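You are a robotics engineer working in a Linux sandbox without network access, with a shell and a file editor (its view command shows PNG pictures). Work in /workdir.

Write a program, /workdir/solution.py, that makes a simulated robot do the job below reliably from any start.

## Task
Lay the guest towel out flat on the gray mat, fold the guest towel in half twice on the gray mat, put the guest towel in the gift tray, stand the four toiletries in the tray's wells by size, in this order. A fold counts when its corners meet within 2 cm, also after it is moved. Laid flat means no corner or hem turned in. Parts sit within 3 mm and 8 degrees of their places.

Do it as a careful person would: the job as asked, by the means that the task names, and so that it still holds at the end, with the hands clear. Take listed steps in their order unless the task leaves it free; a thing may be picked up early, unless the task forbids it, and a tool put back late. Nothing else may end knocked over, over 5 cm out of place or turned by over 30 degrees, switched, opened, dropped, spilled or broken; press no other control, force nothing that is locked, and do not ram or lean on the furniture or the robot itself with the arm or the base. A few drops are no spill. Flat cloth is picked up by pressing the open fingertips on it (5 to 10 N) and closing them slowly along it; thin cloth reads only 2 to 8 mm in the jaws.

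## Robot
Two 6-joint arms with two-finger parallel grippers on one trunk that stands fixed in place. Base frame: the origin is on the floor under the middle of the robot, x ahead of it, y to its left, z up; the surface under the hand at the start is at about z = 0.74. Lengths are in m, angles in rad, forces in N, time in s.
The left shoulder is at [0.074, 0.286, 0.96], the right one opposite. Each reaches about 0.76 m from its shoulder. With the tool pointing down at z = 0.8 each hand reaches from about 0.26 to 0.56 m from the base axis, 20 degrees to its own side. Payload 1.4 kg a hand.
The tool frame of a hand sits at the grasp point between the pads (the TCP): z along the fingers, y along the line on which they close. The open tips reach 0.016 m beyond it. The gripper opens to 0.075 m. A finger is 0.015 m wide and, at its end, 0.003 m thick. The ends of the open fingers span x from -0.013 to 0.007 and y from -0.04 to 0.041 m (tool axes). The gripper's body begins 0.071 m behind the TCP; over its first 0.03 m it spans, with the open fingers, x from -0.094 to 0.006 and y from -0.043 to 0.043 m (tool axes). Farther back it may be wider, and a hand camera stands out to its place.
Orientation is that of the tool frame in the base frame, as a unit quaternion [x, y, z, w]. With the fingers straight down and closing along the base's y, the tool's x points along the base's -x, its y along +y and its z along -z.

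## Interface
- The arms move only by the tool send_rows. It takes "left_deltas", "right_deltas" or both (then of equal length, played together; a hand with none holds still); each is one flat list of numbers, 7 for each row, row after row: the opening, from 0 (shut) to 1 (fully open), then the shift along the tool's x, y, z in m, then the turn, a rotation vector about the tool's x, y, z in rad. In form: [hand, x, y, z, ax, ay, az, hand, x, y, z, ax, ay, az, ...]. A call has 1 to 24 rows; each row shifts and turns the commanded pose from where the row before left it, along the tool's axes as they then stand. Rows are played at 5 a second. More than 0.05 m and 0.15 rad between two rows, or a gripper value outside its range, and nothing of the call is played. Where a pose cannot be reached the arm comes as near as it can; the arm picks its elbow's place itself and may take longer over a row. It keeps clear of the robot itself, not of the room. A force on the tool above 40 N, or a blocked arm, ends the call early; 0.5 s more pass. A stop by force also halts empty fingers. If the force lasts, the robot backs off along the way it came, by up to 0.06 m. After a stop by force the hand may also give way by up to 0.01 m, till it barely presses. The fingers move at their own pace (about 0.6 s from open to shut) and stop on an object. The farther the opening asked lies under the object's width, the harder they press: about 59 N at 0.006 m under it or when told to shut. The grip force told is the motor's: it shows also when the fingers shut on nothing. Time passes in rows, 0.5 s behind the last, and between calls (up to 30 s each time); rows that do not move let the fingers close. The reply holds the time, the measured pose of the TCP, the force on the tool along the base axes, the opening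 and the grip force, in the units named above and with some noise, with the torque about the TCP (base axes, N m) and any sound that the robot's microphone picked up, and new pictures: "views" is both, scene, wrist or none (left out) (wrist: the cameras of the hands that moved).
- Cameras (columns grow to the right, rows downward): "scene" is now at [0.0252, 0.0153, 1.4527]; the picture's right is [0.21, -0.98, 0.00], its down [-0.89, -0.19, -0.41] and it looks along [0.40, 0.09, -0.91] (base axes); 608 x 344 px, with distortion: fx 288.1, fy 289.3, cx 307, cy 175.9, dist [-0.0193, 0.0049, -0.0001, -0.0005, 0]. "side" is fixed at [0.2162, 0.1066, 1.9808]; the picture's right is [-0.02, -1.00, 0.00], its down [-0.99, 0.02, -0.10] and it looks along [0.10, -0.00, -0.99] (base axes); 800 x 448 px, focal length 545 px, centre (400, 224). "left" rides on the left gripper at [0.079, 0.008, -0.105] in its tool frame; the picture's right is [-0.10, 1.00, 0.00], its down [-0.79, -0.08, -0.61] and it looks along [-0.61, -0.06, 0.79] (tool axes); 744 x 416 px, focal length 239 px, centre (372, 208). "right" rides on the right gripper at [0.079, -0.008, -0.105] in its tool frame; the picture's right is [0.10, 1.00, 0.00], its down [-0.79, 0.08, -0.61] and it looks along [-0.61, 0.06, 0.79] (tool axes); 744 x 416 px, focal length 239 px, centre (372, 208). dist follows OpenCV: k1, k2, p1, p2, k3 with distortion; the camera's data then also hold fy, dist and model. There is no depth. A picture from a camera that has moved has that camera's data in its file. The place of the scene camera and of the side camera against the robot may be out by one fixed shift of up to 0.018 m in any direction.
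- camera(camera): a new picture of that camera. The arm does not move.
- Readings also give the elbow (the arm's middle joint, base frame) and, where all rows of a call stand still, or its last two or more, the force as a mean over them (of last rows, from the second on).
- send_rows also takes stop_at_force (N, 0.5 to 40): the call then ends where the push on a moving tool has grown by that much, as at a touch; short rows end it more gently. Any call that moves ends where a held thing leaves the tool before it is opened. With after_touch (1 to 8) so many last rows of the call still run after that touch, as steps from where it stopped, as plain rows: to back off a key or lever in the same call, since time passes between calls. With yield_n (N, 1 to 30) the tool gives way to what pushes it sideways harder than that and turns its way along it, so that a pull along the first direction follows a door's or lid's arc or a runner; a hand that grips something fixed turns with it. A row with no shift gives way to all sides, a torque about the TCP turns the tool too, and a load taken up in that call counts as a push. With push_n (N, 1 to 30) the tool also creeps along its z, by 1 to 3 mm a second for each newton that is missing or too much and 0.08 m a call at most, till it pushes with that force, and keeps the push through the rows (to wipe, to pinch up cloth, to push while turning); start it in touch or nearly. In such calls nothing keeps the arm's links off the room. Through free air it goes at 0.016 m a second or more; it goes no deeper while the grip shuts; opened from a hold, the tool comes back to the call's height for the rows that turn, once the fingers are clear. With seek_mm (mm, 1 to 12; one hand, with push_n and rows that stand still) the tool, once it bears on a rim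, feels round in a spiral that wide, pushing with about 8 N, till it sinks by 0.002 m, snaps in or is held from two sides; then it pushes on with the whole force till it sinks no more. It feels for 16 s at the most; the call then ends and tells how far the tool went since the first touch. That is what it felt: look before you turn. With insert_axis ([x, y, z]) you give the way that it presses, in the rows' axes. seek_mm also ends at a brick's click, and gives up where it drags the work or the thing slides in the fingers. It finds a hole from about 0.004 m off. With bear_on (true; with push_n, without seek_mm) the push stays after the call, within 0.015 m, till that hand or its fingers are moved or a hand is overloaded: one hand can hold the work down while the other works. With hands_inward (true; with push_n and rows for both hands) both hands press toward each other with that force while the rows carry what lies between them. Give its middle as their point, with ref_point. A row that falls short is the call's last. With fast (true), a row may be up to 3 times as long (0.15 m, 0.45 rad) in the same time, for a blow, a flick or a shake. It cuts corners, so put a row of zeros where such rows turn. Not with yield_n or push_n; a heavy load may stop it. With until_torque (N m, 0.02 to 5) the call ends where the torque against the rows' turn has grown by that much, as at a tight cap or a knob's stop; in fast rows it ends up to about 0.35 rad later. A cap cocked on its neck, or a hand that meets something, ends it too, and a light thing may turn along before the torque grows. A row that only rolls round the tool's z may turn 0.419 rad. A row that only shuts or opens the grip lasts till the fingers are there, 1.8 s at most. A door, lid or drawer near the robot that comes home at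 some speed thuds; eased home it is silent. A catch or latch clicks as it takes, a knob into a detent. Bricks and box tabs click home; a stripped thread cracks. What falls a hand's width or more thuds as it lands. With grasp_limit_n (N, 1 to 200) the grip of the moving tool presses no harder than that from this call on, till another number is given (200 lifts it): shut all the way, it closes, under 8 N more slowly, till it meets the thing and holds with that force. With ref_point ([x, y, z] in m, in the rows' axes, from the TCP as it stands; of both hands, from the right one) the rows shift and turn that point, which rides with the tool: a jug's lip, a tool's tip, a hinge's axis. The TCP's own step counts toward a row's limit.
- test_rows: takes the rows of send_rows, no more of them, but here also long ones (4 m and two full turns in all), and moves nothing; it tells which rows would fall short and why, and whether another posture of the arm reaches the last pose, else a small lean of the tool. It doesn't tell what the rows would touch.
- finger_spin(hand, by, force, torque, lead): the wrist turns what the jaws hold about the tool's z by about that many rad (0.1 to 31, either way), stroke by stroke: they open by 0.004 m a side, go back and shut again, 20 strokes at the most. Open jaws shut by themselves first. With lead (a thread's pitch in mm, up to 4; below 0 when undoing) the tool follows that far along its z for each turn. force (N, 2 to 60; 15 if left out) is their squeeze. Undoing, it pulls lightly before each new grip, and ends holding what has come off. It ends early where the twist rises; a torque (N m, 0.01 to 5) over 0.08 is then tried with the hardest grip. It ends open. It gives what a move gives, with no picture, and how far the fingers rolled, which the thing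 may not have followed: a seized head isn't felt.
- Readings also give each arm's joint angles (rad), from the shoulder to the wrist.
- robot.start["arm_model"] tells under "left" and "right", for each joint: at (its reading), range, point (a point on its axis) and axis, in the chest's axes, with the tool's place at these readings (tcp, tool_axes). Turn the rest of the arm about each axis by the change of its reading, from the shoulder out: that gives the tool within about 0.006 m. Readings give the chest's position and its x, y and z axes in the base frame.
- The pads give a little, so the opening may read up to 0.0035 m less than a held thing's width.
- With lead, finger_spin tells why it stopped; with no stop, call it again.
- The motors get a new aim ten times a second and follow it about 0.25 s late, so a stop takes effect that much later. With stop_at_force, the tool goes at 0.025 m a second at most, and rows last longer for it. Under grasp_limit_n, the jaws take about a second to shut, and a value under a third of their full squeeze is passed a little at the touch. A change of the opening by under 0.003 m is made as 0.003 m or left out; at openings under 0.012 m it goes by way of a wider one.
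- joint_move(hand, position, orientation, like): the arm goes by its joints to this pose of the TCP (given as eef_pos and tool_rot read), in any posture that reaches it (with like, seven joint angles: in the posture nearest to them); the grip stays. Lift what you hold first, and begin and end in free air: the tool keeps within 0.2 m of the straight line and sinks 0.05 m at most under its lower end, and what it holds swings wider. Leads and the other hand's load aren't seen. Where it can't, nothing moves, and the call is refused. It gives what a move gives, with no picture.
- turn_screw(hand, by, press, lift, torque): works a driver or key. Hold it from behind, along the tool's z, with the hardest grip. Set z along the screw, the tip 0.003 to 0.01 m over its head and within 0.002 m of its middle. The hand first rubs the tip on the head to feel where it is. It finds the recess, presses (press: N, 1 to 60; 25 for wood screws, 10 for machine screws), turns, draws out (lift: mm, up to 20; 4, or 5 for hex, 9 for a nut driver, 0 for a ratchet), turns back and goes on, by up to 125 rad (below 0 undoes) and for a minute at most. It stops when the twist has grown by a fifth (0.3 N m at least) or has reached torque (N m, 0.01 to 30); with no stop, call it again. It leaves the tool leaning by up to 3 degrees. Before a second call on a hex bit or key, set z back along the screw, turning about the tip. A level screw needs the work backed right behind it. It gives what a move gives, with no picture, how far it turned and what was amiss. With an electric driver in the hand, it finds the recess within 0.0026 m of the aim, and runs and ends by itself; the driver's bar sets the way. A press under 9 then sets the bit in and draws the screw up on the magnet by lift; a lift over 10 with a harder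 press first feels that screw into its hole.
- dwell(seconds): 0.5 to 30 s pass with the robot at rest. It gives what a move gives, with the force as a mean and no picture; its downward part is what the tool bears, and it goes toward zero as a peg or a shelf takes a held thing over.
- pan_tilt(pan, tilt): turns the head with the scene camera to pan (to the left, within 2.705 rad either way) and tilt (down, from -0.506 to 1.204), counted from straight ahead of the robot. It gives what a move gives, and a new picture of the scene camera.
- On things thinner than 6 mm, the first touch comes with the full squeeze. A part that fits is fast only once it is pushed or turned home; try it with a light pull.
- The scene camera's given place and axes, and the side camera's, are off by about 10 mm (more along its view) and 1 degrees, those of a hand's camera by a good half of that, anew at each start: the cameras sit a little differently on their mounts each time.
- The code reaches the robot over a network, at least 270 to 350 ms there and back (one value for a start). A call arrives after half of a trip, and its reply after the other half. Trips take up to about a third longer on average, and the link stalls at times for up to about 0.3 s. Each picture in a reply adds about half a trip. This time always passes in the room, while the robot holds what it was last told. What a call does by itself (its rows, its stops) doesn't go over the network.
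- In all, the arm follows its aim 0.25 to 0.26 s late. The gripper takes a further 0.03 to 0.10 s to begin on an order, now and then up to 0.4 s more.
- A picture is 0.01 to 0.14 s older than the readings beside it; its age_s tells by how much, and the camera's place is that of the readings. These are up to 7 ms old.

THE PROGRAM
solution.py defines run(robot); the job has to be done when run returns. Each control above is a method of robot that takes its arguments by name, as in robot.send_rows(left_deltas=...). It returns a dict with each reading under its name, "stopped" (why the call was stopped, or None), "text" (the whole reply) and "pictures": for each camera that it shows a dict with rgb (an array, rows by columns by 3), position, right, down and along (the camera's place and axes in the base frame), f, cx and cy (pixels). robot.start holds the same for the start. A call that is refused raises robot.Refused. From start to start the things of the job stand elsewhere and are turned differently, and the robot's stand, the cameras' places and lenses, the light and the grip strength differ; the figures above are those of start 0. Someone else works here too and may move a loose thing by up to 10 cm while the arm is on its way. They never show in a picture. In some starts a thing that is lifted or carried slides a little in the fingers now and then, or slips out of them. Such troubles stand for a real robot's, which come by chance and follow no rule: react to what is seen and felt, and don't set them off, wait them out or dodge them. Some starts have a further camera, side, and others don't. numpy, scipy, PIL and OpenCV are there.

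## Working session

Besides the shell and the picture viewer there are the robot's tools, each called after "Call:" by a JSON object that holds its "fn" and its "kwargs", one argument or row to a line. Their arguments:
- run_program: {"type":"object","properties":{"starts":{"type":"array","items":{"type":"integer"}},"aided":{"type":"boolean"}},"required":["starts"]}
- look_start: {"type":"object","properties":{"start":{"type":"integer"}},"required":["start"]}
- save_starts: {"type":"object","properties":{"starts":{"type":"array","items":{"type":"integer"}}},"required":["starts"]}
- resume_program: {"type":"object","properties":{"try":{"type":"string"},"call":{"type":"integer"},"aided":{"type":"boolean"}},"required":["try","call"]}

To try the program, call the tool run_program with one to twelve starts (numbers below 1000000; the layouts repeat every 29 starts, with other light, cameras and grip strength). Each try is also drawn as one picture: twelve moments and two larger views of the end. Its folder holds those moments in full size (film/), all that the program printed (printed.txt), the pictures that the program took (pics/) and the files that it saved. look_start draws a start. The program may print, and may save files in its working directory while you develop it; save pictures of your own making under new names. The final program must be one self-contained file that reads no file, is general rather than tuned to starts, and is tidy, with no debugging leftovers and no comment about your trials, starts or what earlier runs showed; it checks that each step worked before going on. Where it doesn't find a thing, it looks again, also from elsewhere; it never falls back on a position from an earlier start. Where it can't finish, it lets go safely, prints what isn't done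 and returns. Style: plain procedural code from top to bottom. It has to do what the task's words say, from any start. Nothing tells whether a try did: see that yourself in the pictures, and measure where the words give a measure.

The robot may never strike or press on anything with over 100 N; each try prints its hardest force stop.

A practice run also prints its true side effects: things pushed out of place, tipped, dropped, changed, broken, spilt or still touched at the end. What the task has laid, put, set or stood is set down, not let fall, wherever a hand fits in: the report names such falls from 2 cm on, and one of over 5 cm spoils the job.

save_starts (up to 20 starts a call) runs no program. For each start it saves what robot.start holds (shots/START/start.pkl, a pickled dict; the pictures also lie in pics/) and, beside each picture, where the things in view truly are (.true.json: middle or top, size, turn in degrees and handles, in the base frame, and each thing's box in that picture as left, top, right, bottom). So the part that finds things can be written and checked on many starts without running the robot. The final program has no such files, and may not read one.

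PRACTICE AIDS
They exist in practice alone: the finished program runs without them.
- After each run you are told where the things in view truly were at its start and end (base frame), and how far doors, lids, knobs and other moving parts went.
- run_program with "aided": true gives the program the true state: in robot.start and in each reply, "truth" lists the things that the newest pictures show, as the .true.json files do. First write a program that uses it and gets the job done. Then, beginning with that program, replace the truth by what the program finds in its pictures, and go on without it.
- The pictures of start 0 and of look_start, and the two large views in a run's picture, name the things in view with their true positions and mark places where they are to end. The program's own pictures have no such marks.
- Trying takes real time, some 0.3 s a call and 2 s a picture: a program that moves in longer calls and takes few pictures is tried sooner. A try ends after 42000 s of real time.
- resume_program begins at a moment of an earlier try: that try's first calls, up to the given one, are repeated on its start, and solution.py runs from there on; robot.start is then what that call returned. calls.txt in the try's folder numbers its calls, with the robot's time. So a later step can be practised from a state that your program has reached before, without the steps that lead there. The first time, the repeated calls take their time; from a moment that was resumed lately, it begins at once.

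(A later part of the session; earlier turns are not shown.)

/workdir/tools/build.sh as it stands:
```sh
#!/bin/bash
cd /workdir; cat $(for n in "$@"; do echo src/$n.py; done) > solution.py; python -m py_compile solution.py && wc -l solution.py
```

```bash
cd /workdir && cat src/i_fold.py src/x7.py; cat tools/fake.py
```

```text
# ---------------------------------------------------------------- folding

def arc(grip, crease, radius, height):
    """The track that turns a gripped edge over a crease that lies so far inward of the grip."""
    return [hover(grip, crease + radius * run, height * z, cant)
            for run, z, cant in ((-0.6, 0.7, V["cant"] * 0.7), (0.0, 1.0, 0.0), (0.5, 0.8, -V["cant"] * 0.7))]


def mirrored(grip, edge_at, below):
    """The grip as it sets its edge down at a place, turned over, on so many layers."""
    return {**landing(edge_at, -grip["inward"], -grip["side"], grip["depth"], grip["layers"], MAT_TOP + LAYER * below), "tilt": grip["tilt"]}


def first_fold(rim):
    """Lift the near hem, which draws the far one within reach, and lay it on that."""
    near_left, near_right, far_right, far_left = corners_of(rim)
    along = unit(near_left - near_right)
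    ahead, grips = -left_of(along), {}

    def track_of(grip):
        return [hover(grip, *stop) for stop in ((0.0, 0.03, 0.3), (-0.035, 0.14, 0.2), (-0.02, 0.1, 0.0), (0.015, 0.075, -0.3))]
    for hand, corner in (("right", near_right), ("left", near_left)):
        grips[hand] = clamp(corner - SIDE[hand] * along * INSET, ahead, -1, V["depth1"], play=0.15)
        steady_tilt(hand, grips[hand], track_of)
    if not all(take(h, grip, rim) for h, grip in grips.items()):
        return False
    tracks = {h: track_of(grip) for h, grip in grips.items()}
    corners = {h: grip["spot"] + ahead * 0.11 + SIDE[h] * along * INSET for h, grip in grips.items()}
    for back, height in ((0.016, 0.05), (0.003, 0.025)):
        if not carry({h: track + track[-1:] for h, track in tracks.items()}, 0.025, "wrist"):
            return False
        tw("hover")
        landings = {}
        for hand, grip in grips.items():
            outward = SIDE[hand] * along
            corner = corner_near(seen(hand), corners[hand], ahead, outward)
            true = state["T"][[k for k in range(4) if state["T"][k, 2] < 0.752]]
            true = true[length(true[:, :2] - corners[hand]).argmin(), :2] if len(true) else corners[hand]
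            log("far", hand, corners[hand], corner, true)
            corners[hand] = true - 0.003 * (ahead + outward) if corner is None or length(corner - true) > 0.012 else corner
            landings[hand] = mirrored(grip, corners[hand] - outward * (INSET - 0.003) + along * V["glide"] - ahead * (0.05 - grip["depth"]), 1)
            log("landing", fit_turn(hand, landings[hand]))
        tracks = {h: [hover(end, back, height, 0.3)] for h, end in landings.items()}
    if not carry(tracks, 0.025):
        return False
    set_down(landings)
    return True


def second_fold(rim):
    """Lay the strip's right end on its left one."""
    near_left, near_right, far_right, far_left = corners_of(rim)
    along = unit(far_left - far_right)
    grip = clamp(far_right + unit(near_right - far_right) * V["from2"], along, 1, V["depth2"], 2, play=0.15)
    crease = length(far_left - far_right) / 2 - grip["depth"]

    def track_of(grip):
        return [hover(grip, 0.012, 0.035, V["cant"] * 0.8), *arc(grip, crease, crease - 0.02, V["high2"])]
    log("fold2", steady_tilt("left", grip, track_of))
    end = mirrored(grip, far_left + unit(near_left - far_left) * V["from2"] - along * V["short2"], 2)
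    fit_turn("left", end)
    if not take("left", grip, rim):
        return False
    for k, stop in enumerate(track_of(grip)):
        if not carry({"left": [stop]}, 0.025, DEV_BOTH if k == 2 else None):
            return False
        if k == 2: tw("arc")
    if not carry({"left": [hover(end, 0.005, 0.045, 0.3)]}, 0.025, DEV_BOTH):
        return False
    tw("hover2")
    set_down({"left": end})
    return True


def middle_fold(rim):
    """Lift the strip by its middle, so that both halves hang together, and lay them down."""
    corners = corners_of(rim)
    near_left, near_right, far_right, far_left = corners
    along = unit(far_left + near_left - far_right - near_right)
    grip = nip((far_left + far_right) / 2 + left_of(along) * V["from2"], along, 1, 0.06, 2)
    if not take("left", grip, rim):
        return False
    hang = LONG / 2 - 0.028
    end = landing(grip["spot"] - along * 0.11 + left_of(along) * 0.02, along, 1, 0.035, 4)
    log("fold2", steady_tilt("left", end, lambda grip: laying(grip, hang, 0.04)))
    if not carry({"left": [hover(grip, 0.0, z, 0.0) for z in (0.1, 0.21, 0.21)]}, 0.03, DEV_BOTH):
        return False
    tw("lifted2")
    track = laying(end, hang, 0.04)
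    if not carry({"left": track[:1] * 4}, 0.03) or not carry({"left": track}, 0.022):
        return False
    set_down({"left": end})
    return True


def move_to_tray(rim, how, tray=True):
    """Take all four layers by their open end, and lay the towel into the tray."""
    corners = corners_of(rim)
    near_left, near_right, far_right, far_left = corners
    inward = unit(far_right + near_right - far_left - near_left)
    edge_at = far_left + unit(near_left - far_left) * V["from3"]
    grip = nip(edge_at + inward * 0.05, inward, -1, JAW, 4) if how == "nip" else clamp(edge_at, inward, -1, 0.058, 4, play=0.15)
    if how == "crease":
        inward = -inward
        grip = clamp((far_right + near_right) / 2, inward, 1, 0.055, 4, play=0.15)
    side = grip["side"]
    to_middle = in_frame(corners.mean(0), np.append(grip["spot"], heading(inward)))
    hang, options = LONG / 2 - 0.06, []
    for lie in state["tray"][2] + np.array([0.5, -0.5]) * np.pi if tray else [heading(inward)]:
        middle = from_frame([(STRIP - TRAY_HALF[0] + WALL) / 2, 0.0], state["tray"]) if tray else corners.mean(0)
        spot, floor = from_frame(-to_middle + [0.005, 0], np.append(middle, lie)), FLOOR if tray else MAT_TOP
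        end = nip(spot, ray(lie), side, JAW, 4, floor) if how == "nip" else landing(spot - ray(lie) * grip["depth"], ray(lie), side, grip["depth"], 4, floor, 0.1)
        options.append((steady_tilt("left", end, lambda grip: laying(grip, hang, 0.01)), end))
    log("into", how, [(round(c, 2), l["turn"], l["spot"]) for c, l in options])
    end = min(options, key=lambda option: option[0])[1]
    if not take("left", grip, rim):
        return False
    lean = 0.3 if how == "nip" else 0.6
    lift = [hover(grip, *stop) for stop in ((0.005, 0.04, lean), (0.04, 0.1, 0.7 * lean), (0.09, 0.16, 0.2), (0.11, 0.22, 0.0))]
    if not carry({"left": lift}, 0.03, DEV_BOTH):
        return False
    tw("lifted4")
    track = laying(end, hang, 0.01)
    start, first, (top, wish) = aimed_tip("left"), aimed_angles("left"), track[0]
    last = unwound("left", top, wish)
    if tray and not carry({"left": [(start + (at(top, 0.98) - start) * t, first + (last - first) * t) for t in (0.25, 0.5, 0.75, 1)]}, 0.04):
        return False
    if not carry({"left": track[:1] * 4}, 0.03) or not carry({"left": track}, 0.022):
        return False
    set_down({"left": end})
    return True

DEV_VIEWS,DEV_SCENE,DEV_BOTH='wrist','scene','both'
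def run(robot):
    global V
    n=startno(); robot=Spy(robot); begin(robot); v=n//29%12
    middle=v%3>0
    V=dict(wide=0.045,depth1=(0.043,0.05)[v%2],glide=0.0 if middle else 0.012,from2=(0.05,0.06,0.045)[v%3],from3=0.05,depth2=0.052,high2=0.06,cant=0.6,short2=0.0,
           carry=[('clamp','nip'),('nip','clamp'),('crease','clamp'),('nip','crease')][v%4]); log(V)
    ok=survey(); log('survey',ok,state.get('mat'),state.get('caltray'),true_thing('gift tray'))
    truth_solids()
    state['place']=work_place(); log('place',state['place'])
    flat=False; spreads=0; swings=0
    for attempt in range(7):
        park(HANDS); rim,shown=towel_outline(); tw(f'look{attempt}')
        uneven=unevenness(rim,shown,np.array([SHORT,LONG])); log('uneven',uneven); opened=true_thing('guest towel')['lies_open']
        if uneven.max()<1 or (opened>0.985 and spreads>1): flat=True; break
        if state['reply']['time_s']>190: break
        grips=long_hem(rim,shown,1.2 if attempt==1 else 0.5) if attempt and spreads<3 else None
        if grips:
            if not(all(take(h,g,rim) for h,g in grips.items()) and spread(grips)): log('MISS'); let_go()
            spreads+=1
        else:
            grip=free_corner(rim,shown); spreads=0; swings+=1
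            if not(grip and take('left',grip,rim) and swing(grip,rim.mean(0),swings==1)): log('MISS'); let_go()
    if not flat: return
    log('FLAT'); state['fine']=True
    if not first_fold(rim): return log('MISS')
    park(HANDS); rim,shown=towel_outline(0.749); c=tw('fold1'); log('uneven',unevenness(rim,shown,np.array([SHORT/2,LONG])),corners_of(rim))
    if state['reply']['time_s']>270: return
    if not (middle_fold if middle else second_fold)(rim): return log('MISS')
    park(HANDS); rim,shown=towel_outline(0.757); c=tw('fold2'); log('uneven',unevenness(rim,shown,np.array([SHORT/2,LONG/2])),corners_of(rim))
    for k,how in enumerate(V['carry']):
        last=k==1 or state['reply']['time_s']>235
        if state['reply']['time_s']>275 or np.ptp(c[:,:2],axis=0).max()>0.06 and 'fake' not in os.getcwd(): return
        if not move_to_tray(rim,how,last): return log('MISS')
        park(HANDS); rim,shown=towel_outline(0.757); c=tw('moved'); log('tray',in_frame(state['T'],state['tray']))
        if last: return
# offline smoke test: flat-shaded pictures, perfect arms, towel follows a script
import sys,pickle,numpy as np,os,json,importlib.util,cv2,copy,time
sys.path.insert(0,'/workdir/tools')
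import viz
from scipy.spatial.transform import Rotation as Rot
class Fake:
    class Refused(Exception): pass
    def __init__(s,n,mod):
        s.start=pickle.load(open(f'/workdir/shots/{n%29}/start.pkl','rb')); s.m=mod; s.T=viz.truth(n)
        s.start['truth']=list(s.T.values()); s.r=dict(s.start); s.k=0; s.mount={}; s.releases=0; s.held=False; s.shut=False
        for h in('left','right'):
            p,R=s.pose(s.start,h); q=s.start['pictures'][h]; s.mount[h]=R.T@(np.array(q['position'])-p),R.T@np.column_stack([q['right'],q['down'],q['along']])
        s.head=dict(s.start['pictures']['scene']); s.mat=np.array(s.T['gray mat_top']['top'][:2])
    def pose(s,r,h): return np.array(r[h+'_eef_pos']),Rot.from_quat(r[h+'_tool_rot']).as_matrix()
    def towel(s):
        k=s.releases-1; m=s.m; f=lambda P:m.from_frame(np.array(P),m.state['place'])
        if k<0:
            e=pickle.load(open('/workdir/tmp/rims.pkl','rb'))[0]; o=s.mat-[0.371,0.19]; return e[4][:,:2]+o,e[2][::3]+o
        if k==0: P=f([[0.06,0.15],[0.06,-0.18],[0.3,-0.06],[0.31,0.15]]); return P[[3,0,1,2]],P
        if k==1 and s.held and s.r['left_eef_pos'][2]>0.79 and s.r['right_eef_pos'][2]>0.79 and s.r['left_grip_width']<0.01 and s.r['right_grip_width']<0.01: P=f([[0.02,0.188],[0.02,-0.188],[0.155,-0.188],[0.155,0.188]])
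        elif k==1: P=f([[0,0.188],[0,-0.188],[0.258,-0.188],[0.258,0.188]])
        elif k==2: P=f([[0.02,0.188],[0.02,-0.188],[0.15,-0.188],[0.15,0.188]])
        else: P=f([[0.025,0.188],[0.025,0.005],[0.155,0.005],[0.155,0.188]])
        return P,P
    def render(s,name,r):
        q=dict(s.head if name=='scene' else s.start['pictures'][name])
        if name!='scene':
            p,R=s.pose(r,name); cp,cR=s.mount[name]; A=R@cR; q.update(position=p+R@cp,right=A[:,0],down=A[:,1],along=A[:,2])
        q={k:(np.array(v) if isinstance(v,list) else v) for k,v in q.items()}
        if q.get('dist') is None: q.pop('dist',None)
        im=np.zeros_like(q['rgb']); im[:]=(200,155,105)
        def poly(P,col):
            P=np.concatenate([np.linspace(a,b,20) for a,b in zip(P,np.roll(P,-1,0))]); uv=viz.proj(q,P)-0.5; uv=np.clip(uv[np.isfinite(uv).all(1)],-9000,9000)
            if len(uv)>2: cv2.fillPoly(im,[np.round(uv*16).astype(np.int32)],col,cv2.LINE_AA,4)
        poly(viz.rect(s.mat,[0.4,0.9],0,0.7413)[::30],(150,150,150))
        b=s.T['black prep board']; poly(viz.rect(b['centre'],b['size'],b['yaw'],0.75)[::30],(70,70,72))
        b=s.T['gift tray']; poly(viz.rect(b['centre'],b['size'],b['yaw'],0.774)[::30],(105,80,70))
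        P=s.towel()[1]; poly(np.c_[P,np.full(len(P),0.745)],(160,135,200))
        if name!='scene':
            for side in(1,-1):
                uv=viz.proj(q,p+s.m.finger_points(r[name+'_grip_width']+0.002,side)@R.T)-0.5; cv2.fillConvexPoly(im,cv2.convexHull(np.round(uv).astype(np.int32)),(35,35,35))
        q['rgb']=im; return q
    def done(s,r,cams):
        r['pictures']={c:s.render(c,r) for c in cams}; t=copy.deepcopy(s.start['truth'])
        for x in t:
            if x['name']=='guest towel': x['own_corners']=np.c_[s.towel()[0],np.full(4,0.743)].tolist(); x['lies_open']=1.0 if s.releases==2 else 0.4
        r['truth']=t; s.r=r; return r
    def pan_tilt(s,pan,tilt):
        a=np.array([np.cos(pan)*np.cos(tilt),np.sin(pan)*np.cos(tilt),-np.sin(tilt)]); r=np.array([np.sin(pan),-np.cos(pan),0])
        s.head.update(along=a,right=r,down=np.cross(a,r)); return s.done(dict(s.r),['scene'])
    def camera(s,camera): return s.done(dict(s.r),[camera])
    def send_rows(s,**k):
        r=dict(s.r); lim=3 if k.get('fast') else 1; s.k+=1; hs=[h for h in('left','right') if h+'_deltas' in k]; r['stopped']=None; r['text']=''
        for h in hs:
            p,R=s.pose(r,h)
            rows=np.array(k[h+'_deltas']).reshape(-1,7); assert 1<=len(rows)<=24
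            bad=9;room=9
            for row in rows:
                assert np.linalg.norm(row[1:4])<=0.05*lim+1e-9 and np.linalg.norm(row[4:])<=0.15*lim+1e-9
                p=p+R@row[1:4];R=R@Rot.from_rotvec(row[4:]).as_matrix()
                bad=min(bad,s.m.reach_margin(h,p,R)); room=min(room,s.m.clearance(p+s.m.hand_points(h,row[0]*0.075)@R.T).min())
            if bad<0 or room<0: print('  call',s.k,h,'margin',round(float(bad),3),'room',round(float(room),3),p.round(3),s.m.joint_angles(h,p,R)[0].round(1))
            if 'push_n' in k: p=p+R[:,2]*(0.7445-p[2]-0.016*R[2,2])/R[2,2]; s.held=True
            r[h+'_eef_pos']=p.tolist();r[h+'_tool_rot']=Rot.from_matrix(R).as_quat().tolist();r[h+'_grip_width']=max(0.005,row[0]*0.075)
        if s.held and 'push_n' not in k and row[0]>0.1 and all(r[h+'_grip_width']>0.01 for h in('left','right')) and s.shut: s.held=False; s.releases+=1
        s.shut=any(r[h+'_grip_width']<0.01 for h in('left','right'))
        r['time_s']+=len(rows)*0.2+0.9
        return s.done(r,{'wrist':hs,'scene':['scene'],'both':hs+['scene']}.get(k.get('views'),[]))
for n in map(int,sys.argv[1:]):
    d=f'/workdir/tmp/fake_start{n}'; os.system(f'rm -rf {d}; mkdir -p {d}/pics'); os.chdir(d); t0=time.time()
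    sp=importlib.util.spec_from_file_location('sol','/workdir/solution.py');m=importlib.util.module_from_spec(sp);sp.loader.exec_module(m)
    f=Fake(n,m); m.run(f); print(n,'ok sim',round(f.r['time_s']),'calls',f.k,'real',round(time.time()-t0)); sys.stdout.flush(); os.system('grep -E "${PAT:-MISS}" log.txt | grep -v TOWEL')
```

```bash
cd /workdir && tools/build.sh a_base b_move c_see d_survey e_tray f_hand g_towel j_things k_wells dev x8 && python -m pyflakes solution.py 2>/dev/null | head; python tools/fake.py 4 2>&1 | tail -5
```

```text
1383 solution.py
       ~~~~~~~~~~~~~^^^^^^
  File "/workdir/solution.py", line 1280, in stand_in_well
    goal, lying = well(name), state["things"][name][1][2, 2] < 0.5
                              ~~~~~~~~~~~~~~~^^^^^^
KeyError: 'pot'
```

Call:
{"fn": "run_program", "kwargs": {
  "starts": [33,42,50],
  "aided": true
}}

```text
start 33: the program ran to its end; ended at 314 s after 146 calls; force stops 0; side effects: none; picture: runs/020_start33/film.png
truly, at the start (base frame, m): guest towel middle [0.393, 0.432, 0.761], its own corners [[0.353, 0.538, 0.743], [0.325, 0.381, 0.743], [0.294, 0.329, 0.743], [0.407, 0.526, 0.787]], 31% lying open; gray mat top [0.371, 0.24, 0.74], turned -90.0 degrees; gift tray top [0.389, -0.006, 0.755], turned 2.0 degrees; gift tray middle [0.425, -0.005, 0.762], turned 2.0 degrees; hand cream pot middle [0.328, -0.175, 0.774], turned -95.0 degrees; rose oil vial middle [0.232, -0.191, 0.785], turned -138.0 degrees; bath salts tube middle [0.233, 0.038, 0.779], turned -90.0 degrees; balm stick middle [0.233, -0.11, 0.783], turned -90.0 degrees; black prep board middle [0.361, -0.06, 0.745], turned -90.0 degrees
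truly, at the end (base frame, m): guest towel middle [0.393, 0.432, 0.761], its own corners [[0.353, 0.538, 0.743], [0.325, 0.381, 0.743], [0.294, 0.329, 0.743], [0.407, 0.526, 0.787]], 31% lying open; gray mat top [0.371, 0.24, 0.74], turned -90.0 degrees; gift tray top [0.421, -0.037, 0.755], turned 22.0 degrees; gift tray middle [0.455, -0.024, 0.762], turned 22.0 degrees; hand cream pot middle [0.323, -0.18, 0.774], turned -95.0 degrees; rose oil vial middle [0.232, -0.191, 0.785], turned -138.0 degrees; bath salts tube middle [0.556, -0.02, 0.786], turned 120.0 degrees; balm stick middle [0.519, -0.088, 0.776], turned -95.0 degrees

start 42: the program ran to its end; ended at 209 s after 109 calls; force stops 0; side effects: none; picture: runs/020_start42/film.png
truly, at the start (base frame, m): guest towel middle [0.393, 0.432, 0.761], its own corners [[0.353, 0.538, 0.743], [0.325, 0.381, 0.743], [0.294, 0.329, 0.743], [0.407, 0.526, 0.787]], 31% lying open; gray mat top [0.371, 0.24, 0.74], turned -90.0 degrees; gift tray top [0.401, -0.024, 0.755], turned -90.0 degrees; gift tray middle [0.401, -0.06, 0.762], turned -90.0 degrees; hand cream pot middle [0.233, -0.042, 0.774], turned -90.0 degrees; rose oil vial middle [0.241, -0.23, 0.754], turned -1.0 degrees; bath salts tube middle [0.233, 0.038, 0.779], turned -90.0 degrees; balm stick middle [0.243, -0.102, 0.783], turned 125.0 degrees; black prep board middle [0.361, -0.06, 0.745], turned -90.0 degrees
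truly, at the end (base frame, m): guest towel middle [0.393, 0.432, 0.761], its own corners [[0.353, 0.538, 0.743], [0.325, 0.381, 0.743], [0.294, 0.329, 0.743], [0.407, 0.526, 0.787]], 31% lying open; gray mat top [0.371, 0.24, 0.74], turned -90.0 degrees; gift tray top [0.401, -0.024, 0.755], turned -90.0 degrees; gift tray middle [0.401, -0.06, 0.762], turned -90.0 degrees; hand cream pot middle [0.483, -0.146, 0.779], turned -43.0 degrees; rose oil vial middle [0.42, -0.147, 0.79], turned 150.0 degrees; bath salts tube middle [0.362, -0.146, 0.784], turned -105.0 degrees; balm stick middle [0.31, -0.146, 0.788], turned 80.0 degrees

start 50: the program ran to its end; ended at 195 s after 100 calls; force stops 0; side effects: none; picture: runs/020_start50/film.png
truly, at the start (base frame, m): guest towel middle [0.493, 0.432, 0.761], its own corners [[0.453, 0.538, 0.743], [0.425, 0.381, 0.743], [0.394, 0.329, 0.743], [0.507, 0.526, 0.787]], 31% lying open; gray mat top [0.471, 0.24, 0.74], turned -90.0 degrees; gift tray top [0.525, 0.072, 0.755], turned -103.0 degrees; gift tray middle [0.517, 0.037, 0.762], turned -103.0 degrees; hand cream pot middle [0.408, -0.212, 0.77], turned 109.0 degrees; rose oil vial middle [0.333, -0.168, 0.785], turned -90.0 degrees; bath salts tube middle [0.333, 0.038, 0.779], turned -90.0 degrees; balm stick middle [0.333, -0.11, 0.783], turned -90.0 degrees; black prep board middle [0.461, -0.06, 0.745], turned -90.0 degrees
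truly, at the end (base frame, m): guest towel middle [0.493, 0.432, 0.761], its own corners [[0.453, 0.538, 0.743], [0.425, 0.381, 0.743], [0.394, 0.329, 0.743], [0.507, 0.526, 0.787]], 31% lying open; gray mat top [0.471, 0.24, 0.74], turned -90.0 degrees; gift tray top [0.525, 0.072, 0.755], turned -103.0 degrees; gift tray middle [0.517, 0.037, 0.762], turned -103.0 degrees; hand cream pot middle [0.578, -0.065, 0.787], turned 131.0 degrees; rose oil vial middle [0.516, -0.051, 0.79], turned -138.0 degrees; bath salts tube middle [0.46, -0.039, 0.784], turned -109.0 degrees; balm stick middle [0.407, -0.025, 0.788], turned -139.0 degrees
```

```bash
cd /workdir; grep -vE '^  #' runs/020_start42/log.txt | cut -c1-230
```

```text
[15] survey True [ 0.3989 -0.0616  4.711 ] {'name': 'gift tray', 'centre': [0.401, -0.06, 0.762], 'size': [0.254, 0.24, 0.024], 'yaw': -90.0, 'tilt': 0, 'foot_top_z': [0.75, 0.774]} ['pot', 'tube', 'balm', 'vial']
[15] plan pot 0.47 right 0.0 [ 0.4806 -0.1479  0.7565]
[15] pick pot right 0.0 1.0471975511965976 0.28
[21] close pot 1.39 1.0 off [-1.3  0.4  0. ] tilt 0/0
[32] gripped 0.049 24.9 [-0.0006 -0.001  -0.0021]
[32] held pot [-0.0017 -0.0016  0.0378] [ 0.0214 -0.0101 -0.9997] [np.float64(0.81), np.float64(0.75)] off [-2.7  1.5  1.2] tilt 1/0
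[32] bring 0.84
[35] held pot [-0.0013 -0.0007  0.0392] [-0.004  -0.0034 -1.    ] [np.float64(0.55), np.float64(0.55)] off [-4.   0.7 -6.9] tilt 1/0
[35] tray [-0.0012 -0.0005  0.0065 -0.0022  0.0005 -0.0042] [[106.    102.874]]
[35] well [-0.0013 -0.0001  0.0104] [ 0.0018 -0.0011  0.0087]
[42] held pot [-0.0014 -0.0008  0.0393] [-0.0034 -0.0017 -1.    ] [np.float64(0.54), np.float64(0.54)] off [-3.8  0.3 -6.1] tilt 0/1
[42] tray [-0.0002 -0.0011  0.0046 -0.001   0.0005 -0.0045] [[102.     99.968]]
[42] well [-0.0005 -0.0008  0.0115] [-0.0038 -0.      0.0063]
[49] aligned [-0.     -0.0008 -0.0009] TRUE [ 1.2 -2.8] z 0.778 tilt 1
[52] sunk 0.008368795162714049 [1.6, 3.7, 8.4] TRUE [ 1.2 -1.8] z 0.767 tilt 1 
[56] in well pot [-0.0014 -0.0005 -0.008 ] [0.0235 0.0033 0.9997] 0.9543376114633348 TRUE [0.2 0.2] z 0.755 tilt 0
[56] DONE pot
[56] plan tube 0.08 right 0.0 [ 0.3607 -0.1478  0.7565]
[56] pick tube right 0.0 0.7853981633974483 0.03
[58] close tube 0.73 0.71 off [-3.  -0.4  1.7] tilt 0/0
[68] gripped 0.036 23.8 [ 0.0018  0.0018 -0.0006]
[68] held tube [ 0.0037 -0.0005  0.0447] [ 0.0117 -0.008  -0.9999] [np.float64(0.67), np.float64(0.7)] off [-4.5 -0.9  2.3] tilt 1/0
[68] bring 0.84
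[72] held tube [0.0033 0.0003 0.0446] [ 0.0171 -0.0144 -0.9998] [np.float64(0.69), np.float64(0.69)] off [-4.3 -0.  -0.4] tilt 1/0
[72] tray [-0.0029  0.0016  0.0095 -0.001  -0.0015 -0.0043] [[100.      96.8782]]
[72] well [-0.0028  0.0014  0.0113] [ 0.0016 -0.006   0.0029]
[78] held tube [ 0.0033 -0.0002  0.0449] [ 0.0167 -0.0069 -0.9998] [np.float64(0.67), np.float64(0.69)] off [-3.8 -1.7  0.2] tilt 0/1
[78] tray [-0.0024  0.0001  0.004  -0.0002  0.0012 -0.003 ] [[112.     109.5697]]
[78] well [-0.0026 -0.0003  0.012 ] [-0.001   0.0015  0.0066]
[81] aligned [ 0.      0.0002 -0.0005] TRUE [-0.9  0.2] z 0.773 tilt 1
[84] sunk 0.014176773671671694 [0.0, 0.6, 3.9] TRUE [-0.9  1.2] z 0.755 tilt 1 
[87] in well tube [ 0.002   0.0013 -0.0043] [-0.068  -0.0102  0.9976] 0.7961828434278094 TRUE [-0.9  0.2] z 0.755 tilt 0
[87] DONE tube
[87] plan vial 1.62 right 0.9 [0.24   0.11   0.7413]
[87] pick vial right 0.9 4.71238898038469 0.73
[92] close vial 1.17 0.76 off [-2.1 -2.   1.2] tilt 89/91
[102] gripped 0.0281 22.0 [ 0.0009 -0.0016 -0.0004]
[102] held vial [0.0332 0.0005 0.0355] [-0.7843 -0.0009 -0.6203] [np.float64(0.86), np.float64(0.86)] off [-3.6 -1.7  1.4] tilt 89/91
[102] bring 0.84
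[111] held vial [ 0.0324 -0.0005  0.0357] [-0.7821 -0.0045 -0.6231] [np.float64(0.59), np.float64(0.71)] off [-4.3  3.3  3.8] tilt 1/3
[122] AGAIN vial ['pot', 'balm', 'vial']
[122] plan vial 0.19 right 0.1 [ 0.4187 -0.1478  0.7565]
[122] pick vial right 0.1 1.0471975511965976 0.01
[127] close vial 1.17 0.55 off [-0.9  3.5  1.3] tilt 12/0
[135] gripped 0.0277 23.0 [ 0.0007  0.0033 -0.0011]
[135] held vial [ 0.0059 -0.0015  0.0475] [-0.1077  0.0065 -0.9942] [np.float64(0.25), np.float64(0.27)] off [-3.1  6.4  1.9] tilt 12/0
[135] bring 0.84
[140] held vial [0.0084 0.001  0.0512] [-0.0903 -0.0132 -0.9958] [np.float64(0.2), np.float64(0.28)] off [-0.9 -1.  -7.7] tilt 1/12
[140] tray [-0.0029  0.0009 -0.0012 -0.002   0.0031 -0.002 ] [[110.     106.9577]]
[140] well [-0.0034  0.0004  0.0103] [-0.0044 -0.0087  0.0005]
[147] held vial [0.0164 0.0005 0.0488] [-0.1706 -0.0001 -0.9853] [np.float64(0.24), np.float64(0.43)] off [-5.6  0.2 -5. ] tilt 5/13
[147] tray [-0.0029  0.0005  0.0037 -0.0019  0.0026 -0.0014] [[108.     102.0897]]
[147] well [-0.0028  0.0001  0.0105] [-0.0043  0.0011  0.0103]
[154] aligned [ 0.0013 -0.0005  0.0009] TRUE [ 2.1 -0.8] z 0.776 tilt 8
[156] sunk 0.005223256151530631 [2.6, 2.0, 10.3] TRUE [-0.9 -1.8] z 0.767 tilt 8 
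[167] sunk 0.01710718881110951 [-5.1, -1.6, 0.2] TRUE [ 3.1 -0.8] z 0.754 tilt 7 time_s: 167.3
left_eef_pos: [0.0906, 0.5518, 0.9802]
left_tool_rot: [-0.647, 0.763, 0.001, 0.001]
left_ft_force: [0.7, -0.1, 0.1]
left_mean force: [0.11, -0.1, 0.03]
left_torque: [-0.02, -0.03, 0.01]

[171] in well vial [ 0.0009 -0.0003  0.0004] [-0.0924 -0.012   0.9956] 0.6701482048401466 TRUE [-0.9 -0.8] z 0.755 tilt 0
[171] DONE vial
[171] plan balm 0.1 right 0.0 [ 0.3068 -0.1477  0.7565]
[171] pick balm right 0.0 0.7853981633974483 0.0
[173] close balm 1.38 0.99 off [-1.8  0.7 -0.5] tilt 0/0
[183] gripped 0.0202 23.5 [ 0.0006  0.0008 -0.0013]
[183] held balm [ 0.0014 -0.0009  0.0493] [-0.0101  0.0184 -0.9998] [np.float64(0.82), np.float64(0.82)] off [-2.7  1.7  0.9] tilt 1/1
[183] bring 0.82
[186] held balm [ 0.003  -0.0002  0.0487] [-0.0267  0.0112 -0.9996] [np.float64(0.61), np.float64(0.63)] off [-3.4 -0.8 -1.7] tilt 1/0
[186] tray [-0.0021  0.0009  0.0031  0.0007 -0.0005 -0.002 ] [[98.     94.8799]]
[186] well [-0.0021  0.0007  0.013 ] [ 0.0012 -0.0017  0.0057]
[193] held balm [0.003  0.0001 0.0485] [-0.0258  0.0102 -0.9996] [np.float64(0.71), np.float64(0.71)] off [-3.5  0.1 -0.5] tilt 0/1
[193] tray [-0.0024  0.0024  0.009   0.0007 -0.0014 -0.0008] [[104.     102.9634]]
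[193] well [-0.0017  0.0018  0.0132] [-0.0006 -0.0001  0.0078]
[200] aligned [ 0.0003  0.0001 -0.0005] TRUE [-1.   0.2] z 0.773 tilt 1
[203] sunk 0.007470911289374382 [0.2, 0.8, 1.9] TRUE [-0.   0.2] z 0.763 tilt 2 
[206] in well balm [ 0.0018  0.002  -0.0013] [-0.0156 -0.0109  0.9998] 0.7845497664064169 TRUE [1.  0.2] z 0.755 tilt 0
[206] DONE balm
[208] END ['TRUE [0.2 0.2] z 0.755 tilt 0', 'TRUE [-0.9  0.2] z 0.755 tilt 0', 'TRUE [-0.9 -0.8] z 0.755 tilt 0', 'TRUE [1.  0.2] z 0.755 tilt 0']
```

```bash
cd /workdir && grep -vE '^  #' runs/020_start33/log.txt | cut -c1-200 | head -70
```

```text
[14] survey True [ 0.4236 -0.0043  0.0386] {'name': 'gift tray', 'centre': [0.425, -0.005, 0.762], 'size': [0.254, 0.24, 0.024], 'yaw': 2.0, 'tilt': 0, 'foot_top_z': [0.75, 0.774]} ['pot', 'tube', 'ba
[14] plan pot 0.46 left 0.5 [0.5065 0.0807 0.7565]
[14] pick pot left 0.5 5.235987755982989 0.0
[21] close pot 0.92 0.33 off [  5.2 -14.3  -6.8] tilt 0/0
[28] gripped 0.0486 24.5 [ 0.0007 -0.0008 -0.0006]
[28] held pot [0.0188 0.0006 0.0391] [-0.4904 -0.0037 -0.8715] [np.float64(0.05), np.float64(0.11)] off [  6.2 -12.  -10.9] tilt 1/0
[36] AGAIN pot ['pot', 'tube', 'balm', 'vial']
[36] plan pot 0.46 left 0.5 [0.5065 0.0807 0.7565]
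[36] pick pot left 0.5 5.235987755982989 0.0
[41] close pot 0.91 0.33 off [  5.1 -15.2  -6.8] tilt 0/0
[50] gripped 0.0483 24.6 [ 0.0023 -0.0026 -0.0006]
[50] held pot [0.0196 0.     0.0364] [-0.493  -0.0001 -0.87  ] [np.float64(0.05), np.float64(0.11)] off [  7.4 -11.4  -9. ] tilt 0/0
[58] AGAIN pot ['pot', 'tube', 'balm', 'vial']
[58] plan pot 0.46 left 0.5 [0.5065 0.0807 0.7565]
[58] pick pot left 0.5 5.235987755982989 0.0
[62] close pot 0.94 0.35 off [  4.9 -14.5  -6.3] tilt 0/0
[70] gripped 0.0485 24.6 [ 0.001  -0.0021  0.0001]
[70] held pot [0.0206 0.0006 0.0391] [-0.4953 -0.0059 -0.8687] [np.float64(0.07), np.float64(0.15)] off [  5.6 -12.2 -10.6] tilt 1/0
[78] AGAIN pot ['pot', 'tube', 'balm', 'vial']
[78] plan tube 0.61 right 0.5 [ 0.5112 -0.0391  0.7565]
[78] pick tube right 0.5 2.6179938779914944 0.16
[83] close tube 1.17 0.62 off [-3.   3.5  2.3] tilt 0/0
[90] gripped 0.0359 24.7 [ 0.0004  0.0019 -0.0008]
[90] held tube [ 0.0166 -0.0013  0.0364] [-0.4716 -0.0018 -0.8818] [np.float64(0.61), np.float64(0.74)] off [-0.9  3.5  6.4] tilt 0/0
[90] bring 0.84
[98] held tube [ 0.0145 -0.0021  0.037 ] [-0.4523 -0.002  -0.8919] [np.float64(0.46), np.float64(0.46)] off [-5.2 -3.8 -2.1] tilt 1/1
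[98] tray [-0.0017 -0.0013 -0.0026 -0.0044  0.0017 -0.0075] [[177.     165.5366]]
[98] well [-0.0027 -0.0018  0.0072] [-0.0019 -0.0011  0.0141]
[105] held tube [ 0.0146 -0.0001  0.0379] [-0.4454 -0.0082 -0.8953] [np.float64(0.44), np.float64(0.46)] off [-7.6  0.5 -1.8] tilt 1/0
[105] tray [-0.0034 -0.0002  0.0039 -0.0037  0.0013 -0.0065] [[155.     143.9212]]
[105] well [-0.004  0.     0.008] [-0.0018 -0.0005  0.0036]
[112] aligned [-0.0036 -0.0019 -0.0016] TRUE [-1.5 -0.9] z 0.768 tilt 2
[115] sunk 0.01297740773232492 [1.8, 0.7, 12.1] TRUE [-0.5  1.1] z 0.755 tilt 1 
[118] in well tube [ 0.0054  0.0055 -0.0028] [-0.1328 -0.0893  0.9871] 0.5851892173290253 TRUE [-0.5  0.1] z 0.755 tilt 0
[121] AGAIN tube ['pot', 'tube', 'balm', 'vial']
[121] plan tube 0.35 right 0.4 [ 0.5112 -0.0391  0.7565]
[121] pick tube right 0.4 0.5235987755982988 0.0
[125] close tube 1.13 0.5 off [-8.3 -3.2 12.4] tilt 10/0
[136] gripped 0.0357 24.8 [0.0015 0.0022 0.0002]
[136] held tube [0.0168 0.0002 0.0418] [-0.4069  0.0047 -0.9134] [np.float64(0.51), np.float64(0.51)] off [-9.1 -1.9 11.3] tilt 10/1
[136] bring 0.885
[151] held tube [ 0.017  -0.002   0.0422] [-0.405   0.0207 -0.9141] [np.float64(0.18), np.float64(0.18)] off [  7.3  12.2 -10. ] tilt 10/68
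[158] AGAIN tube ['pot', 'tube', 'balm', 'vial']
[158] plan tube 12.02 left 1.0 [0.44   0.17   0.7413]
[158] AGAIN tube ['pot', 'tube', 'balm', 'vial']
[158] plan vial 0.53 left 0.5 [0.5089 0.0189 0.7565]
[158] pick vial left 0.5 4.71238898038469 0.03
[178] AGAIN vial ['pot', 'tube', 'balm', 'vial']
[178] plan vial 0.53 left 0.5 [0.5089 0.0189 0.7565]
[178] pick vial left 0.5 4.71238898038469 0.03
[198] AGAIN vial ['pot', 'tube', 'balm', 'vial']
[198] plan vial 0.53 left 0.5 [0.5089 0.0189 0.7565]
[198] pick vial left 0.5 4.71238898038469 0.03
[217] AGAIN vial ['pot', 'tube', 'balm', 'vial']
[217] plan balm 0.54 right 0.4 [ 0.5132 -0.0929  0.7565]
[217] pick balm right 0.4 1.5707963267948966 0.1
[222] close balm 1.26 0.76 off [-1.9  5.2  1.5] tilt 0/0
[231] gripped 0.0203 21.7 [ 0.0014  0.0017 -0.0013]
[231] held balm [ 0.0167 -0.0011  0.0458] [-0.3916  0.0106 -0.9201] [np.float64(0.6), np.float64(0.6)] off [-2.8  5.6  2.8] tilt 1/0
[231] bring 0.84
[235] held balm [ 0.0174 -0.0007  0.0453] [-0.396   0.0079 -0.9182] [np.float64(0.57), np.float64(0.6)] off [-3.5  1.9 -7.7] tilt 2/2
[235] tray [ 0.0051 -0.01    0.0406 -0.0032  0.0098  0.0021] [[168.     27.945]]
[242] AGAIN balm ['pot', 'tube', 'balm', 'vial']
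[242] plan balm 0.27 right 0.30000000000000004 [ 0.5132 -0.0929  0.7565]
[242] pick balm right 0.30000000000000004 0.5235987755982988 0.01
[246] close balm 1.26 0.67 off [-8.8 -3.5  6.3] tilt 0/0
[254] gripped 0.0205 22.4 [-0.0018  0.0001 -0.0011]
[254] held balm [ 0.0128 -0.0003  0.0504] [-0.301   0.0071 -0.9536] [np.float64(0.57), np.float64(0.56)] off [-10.7  -3.4   4.9] tilt 0/0
[254] bring 0.885
[268] held balm [ 0.0177 -0.0006  0.0538] [-0.3012  0.0017 -0.9535] [np.float64(0.4), np.float64(0.66)] off [-10.9  -2.4  -0.3] tilt 2/10
```

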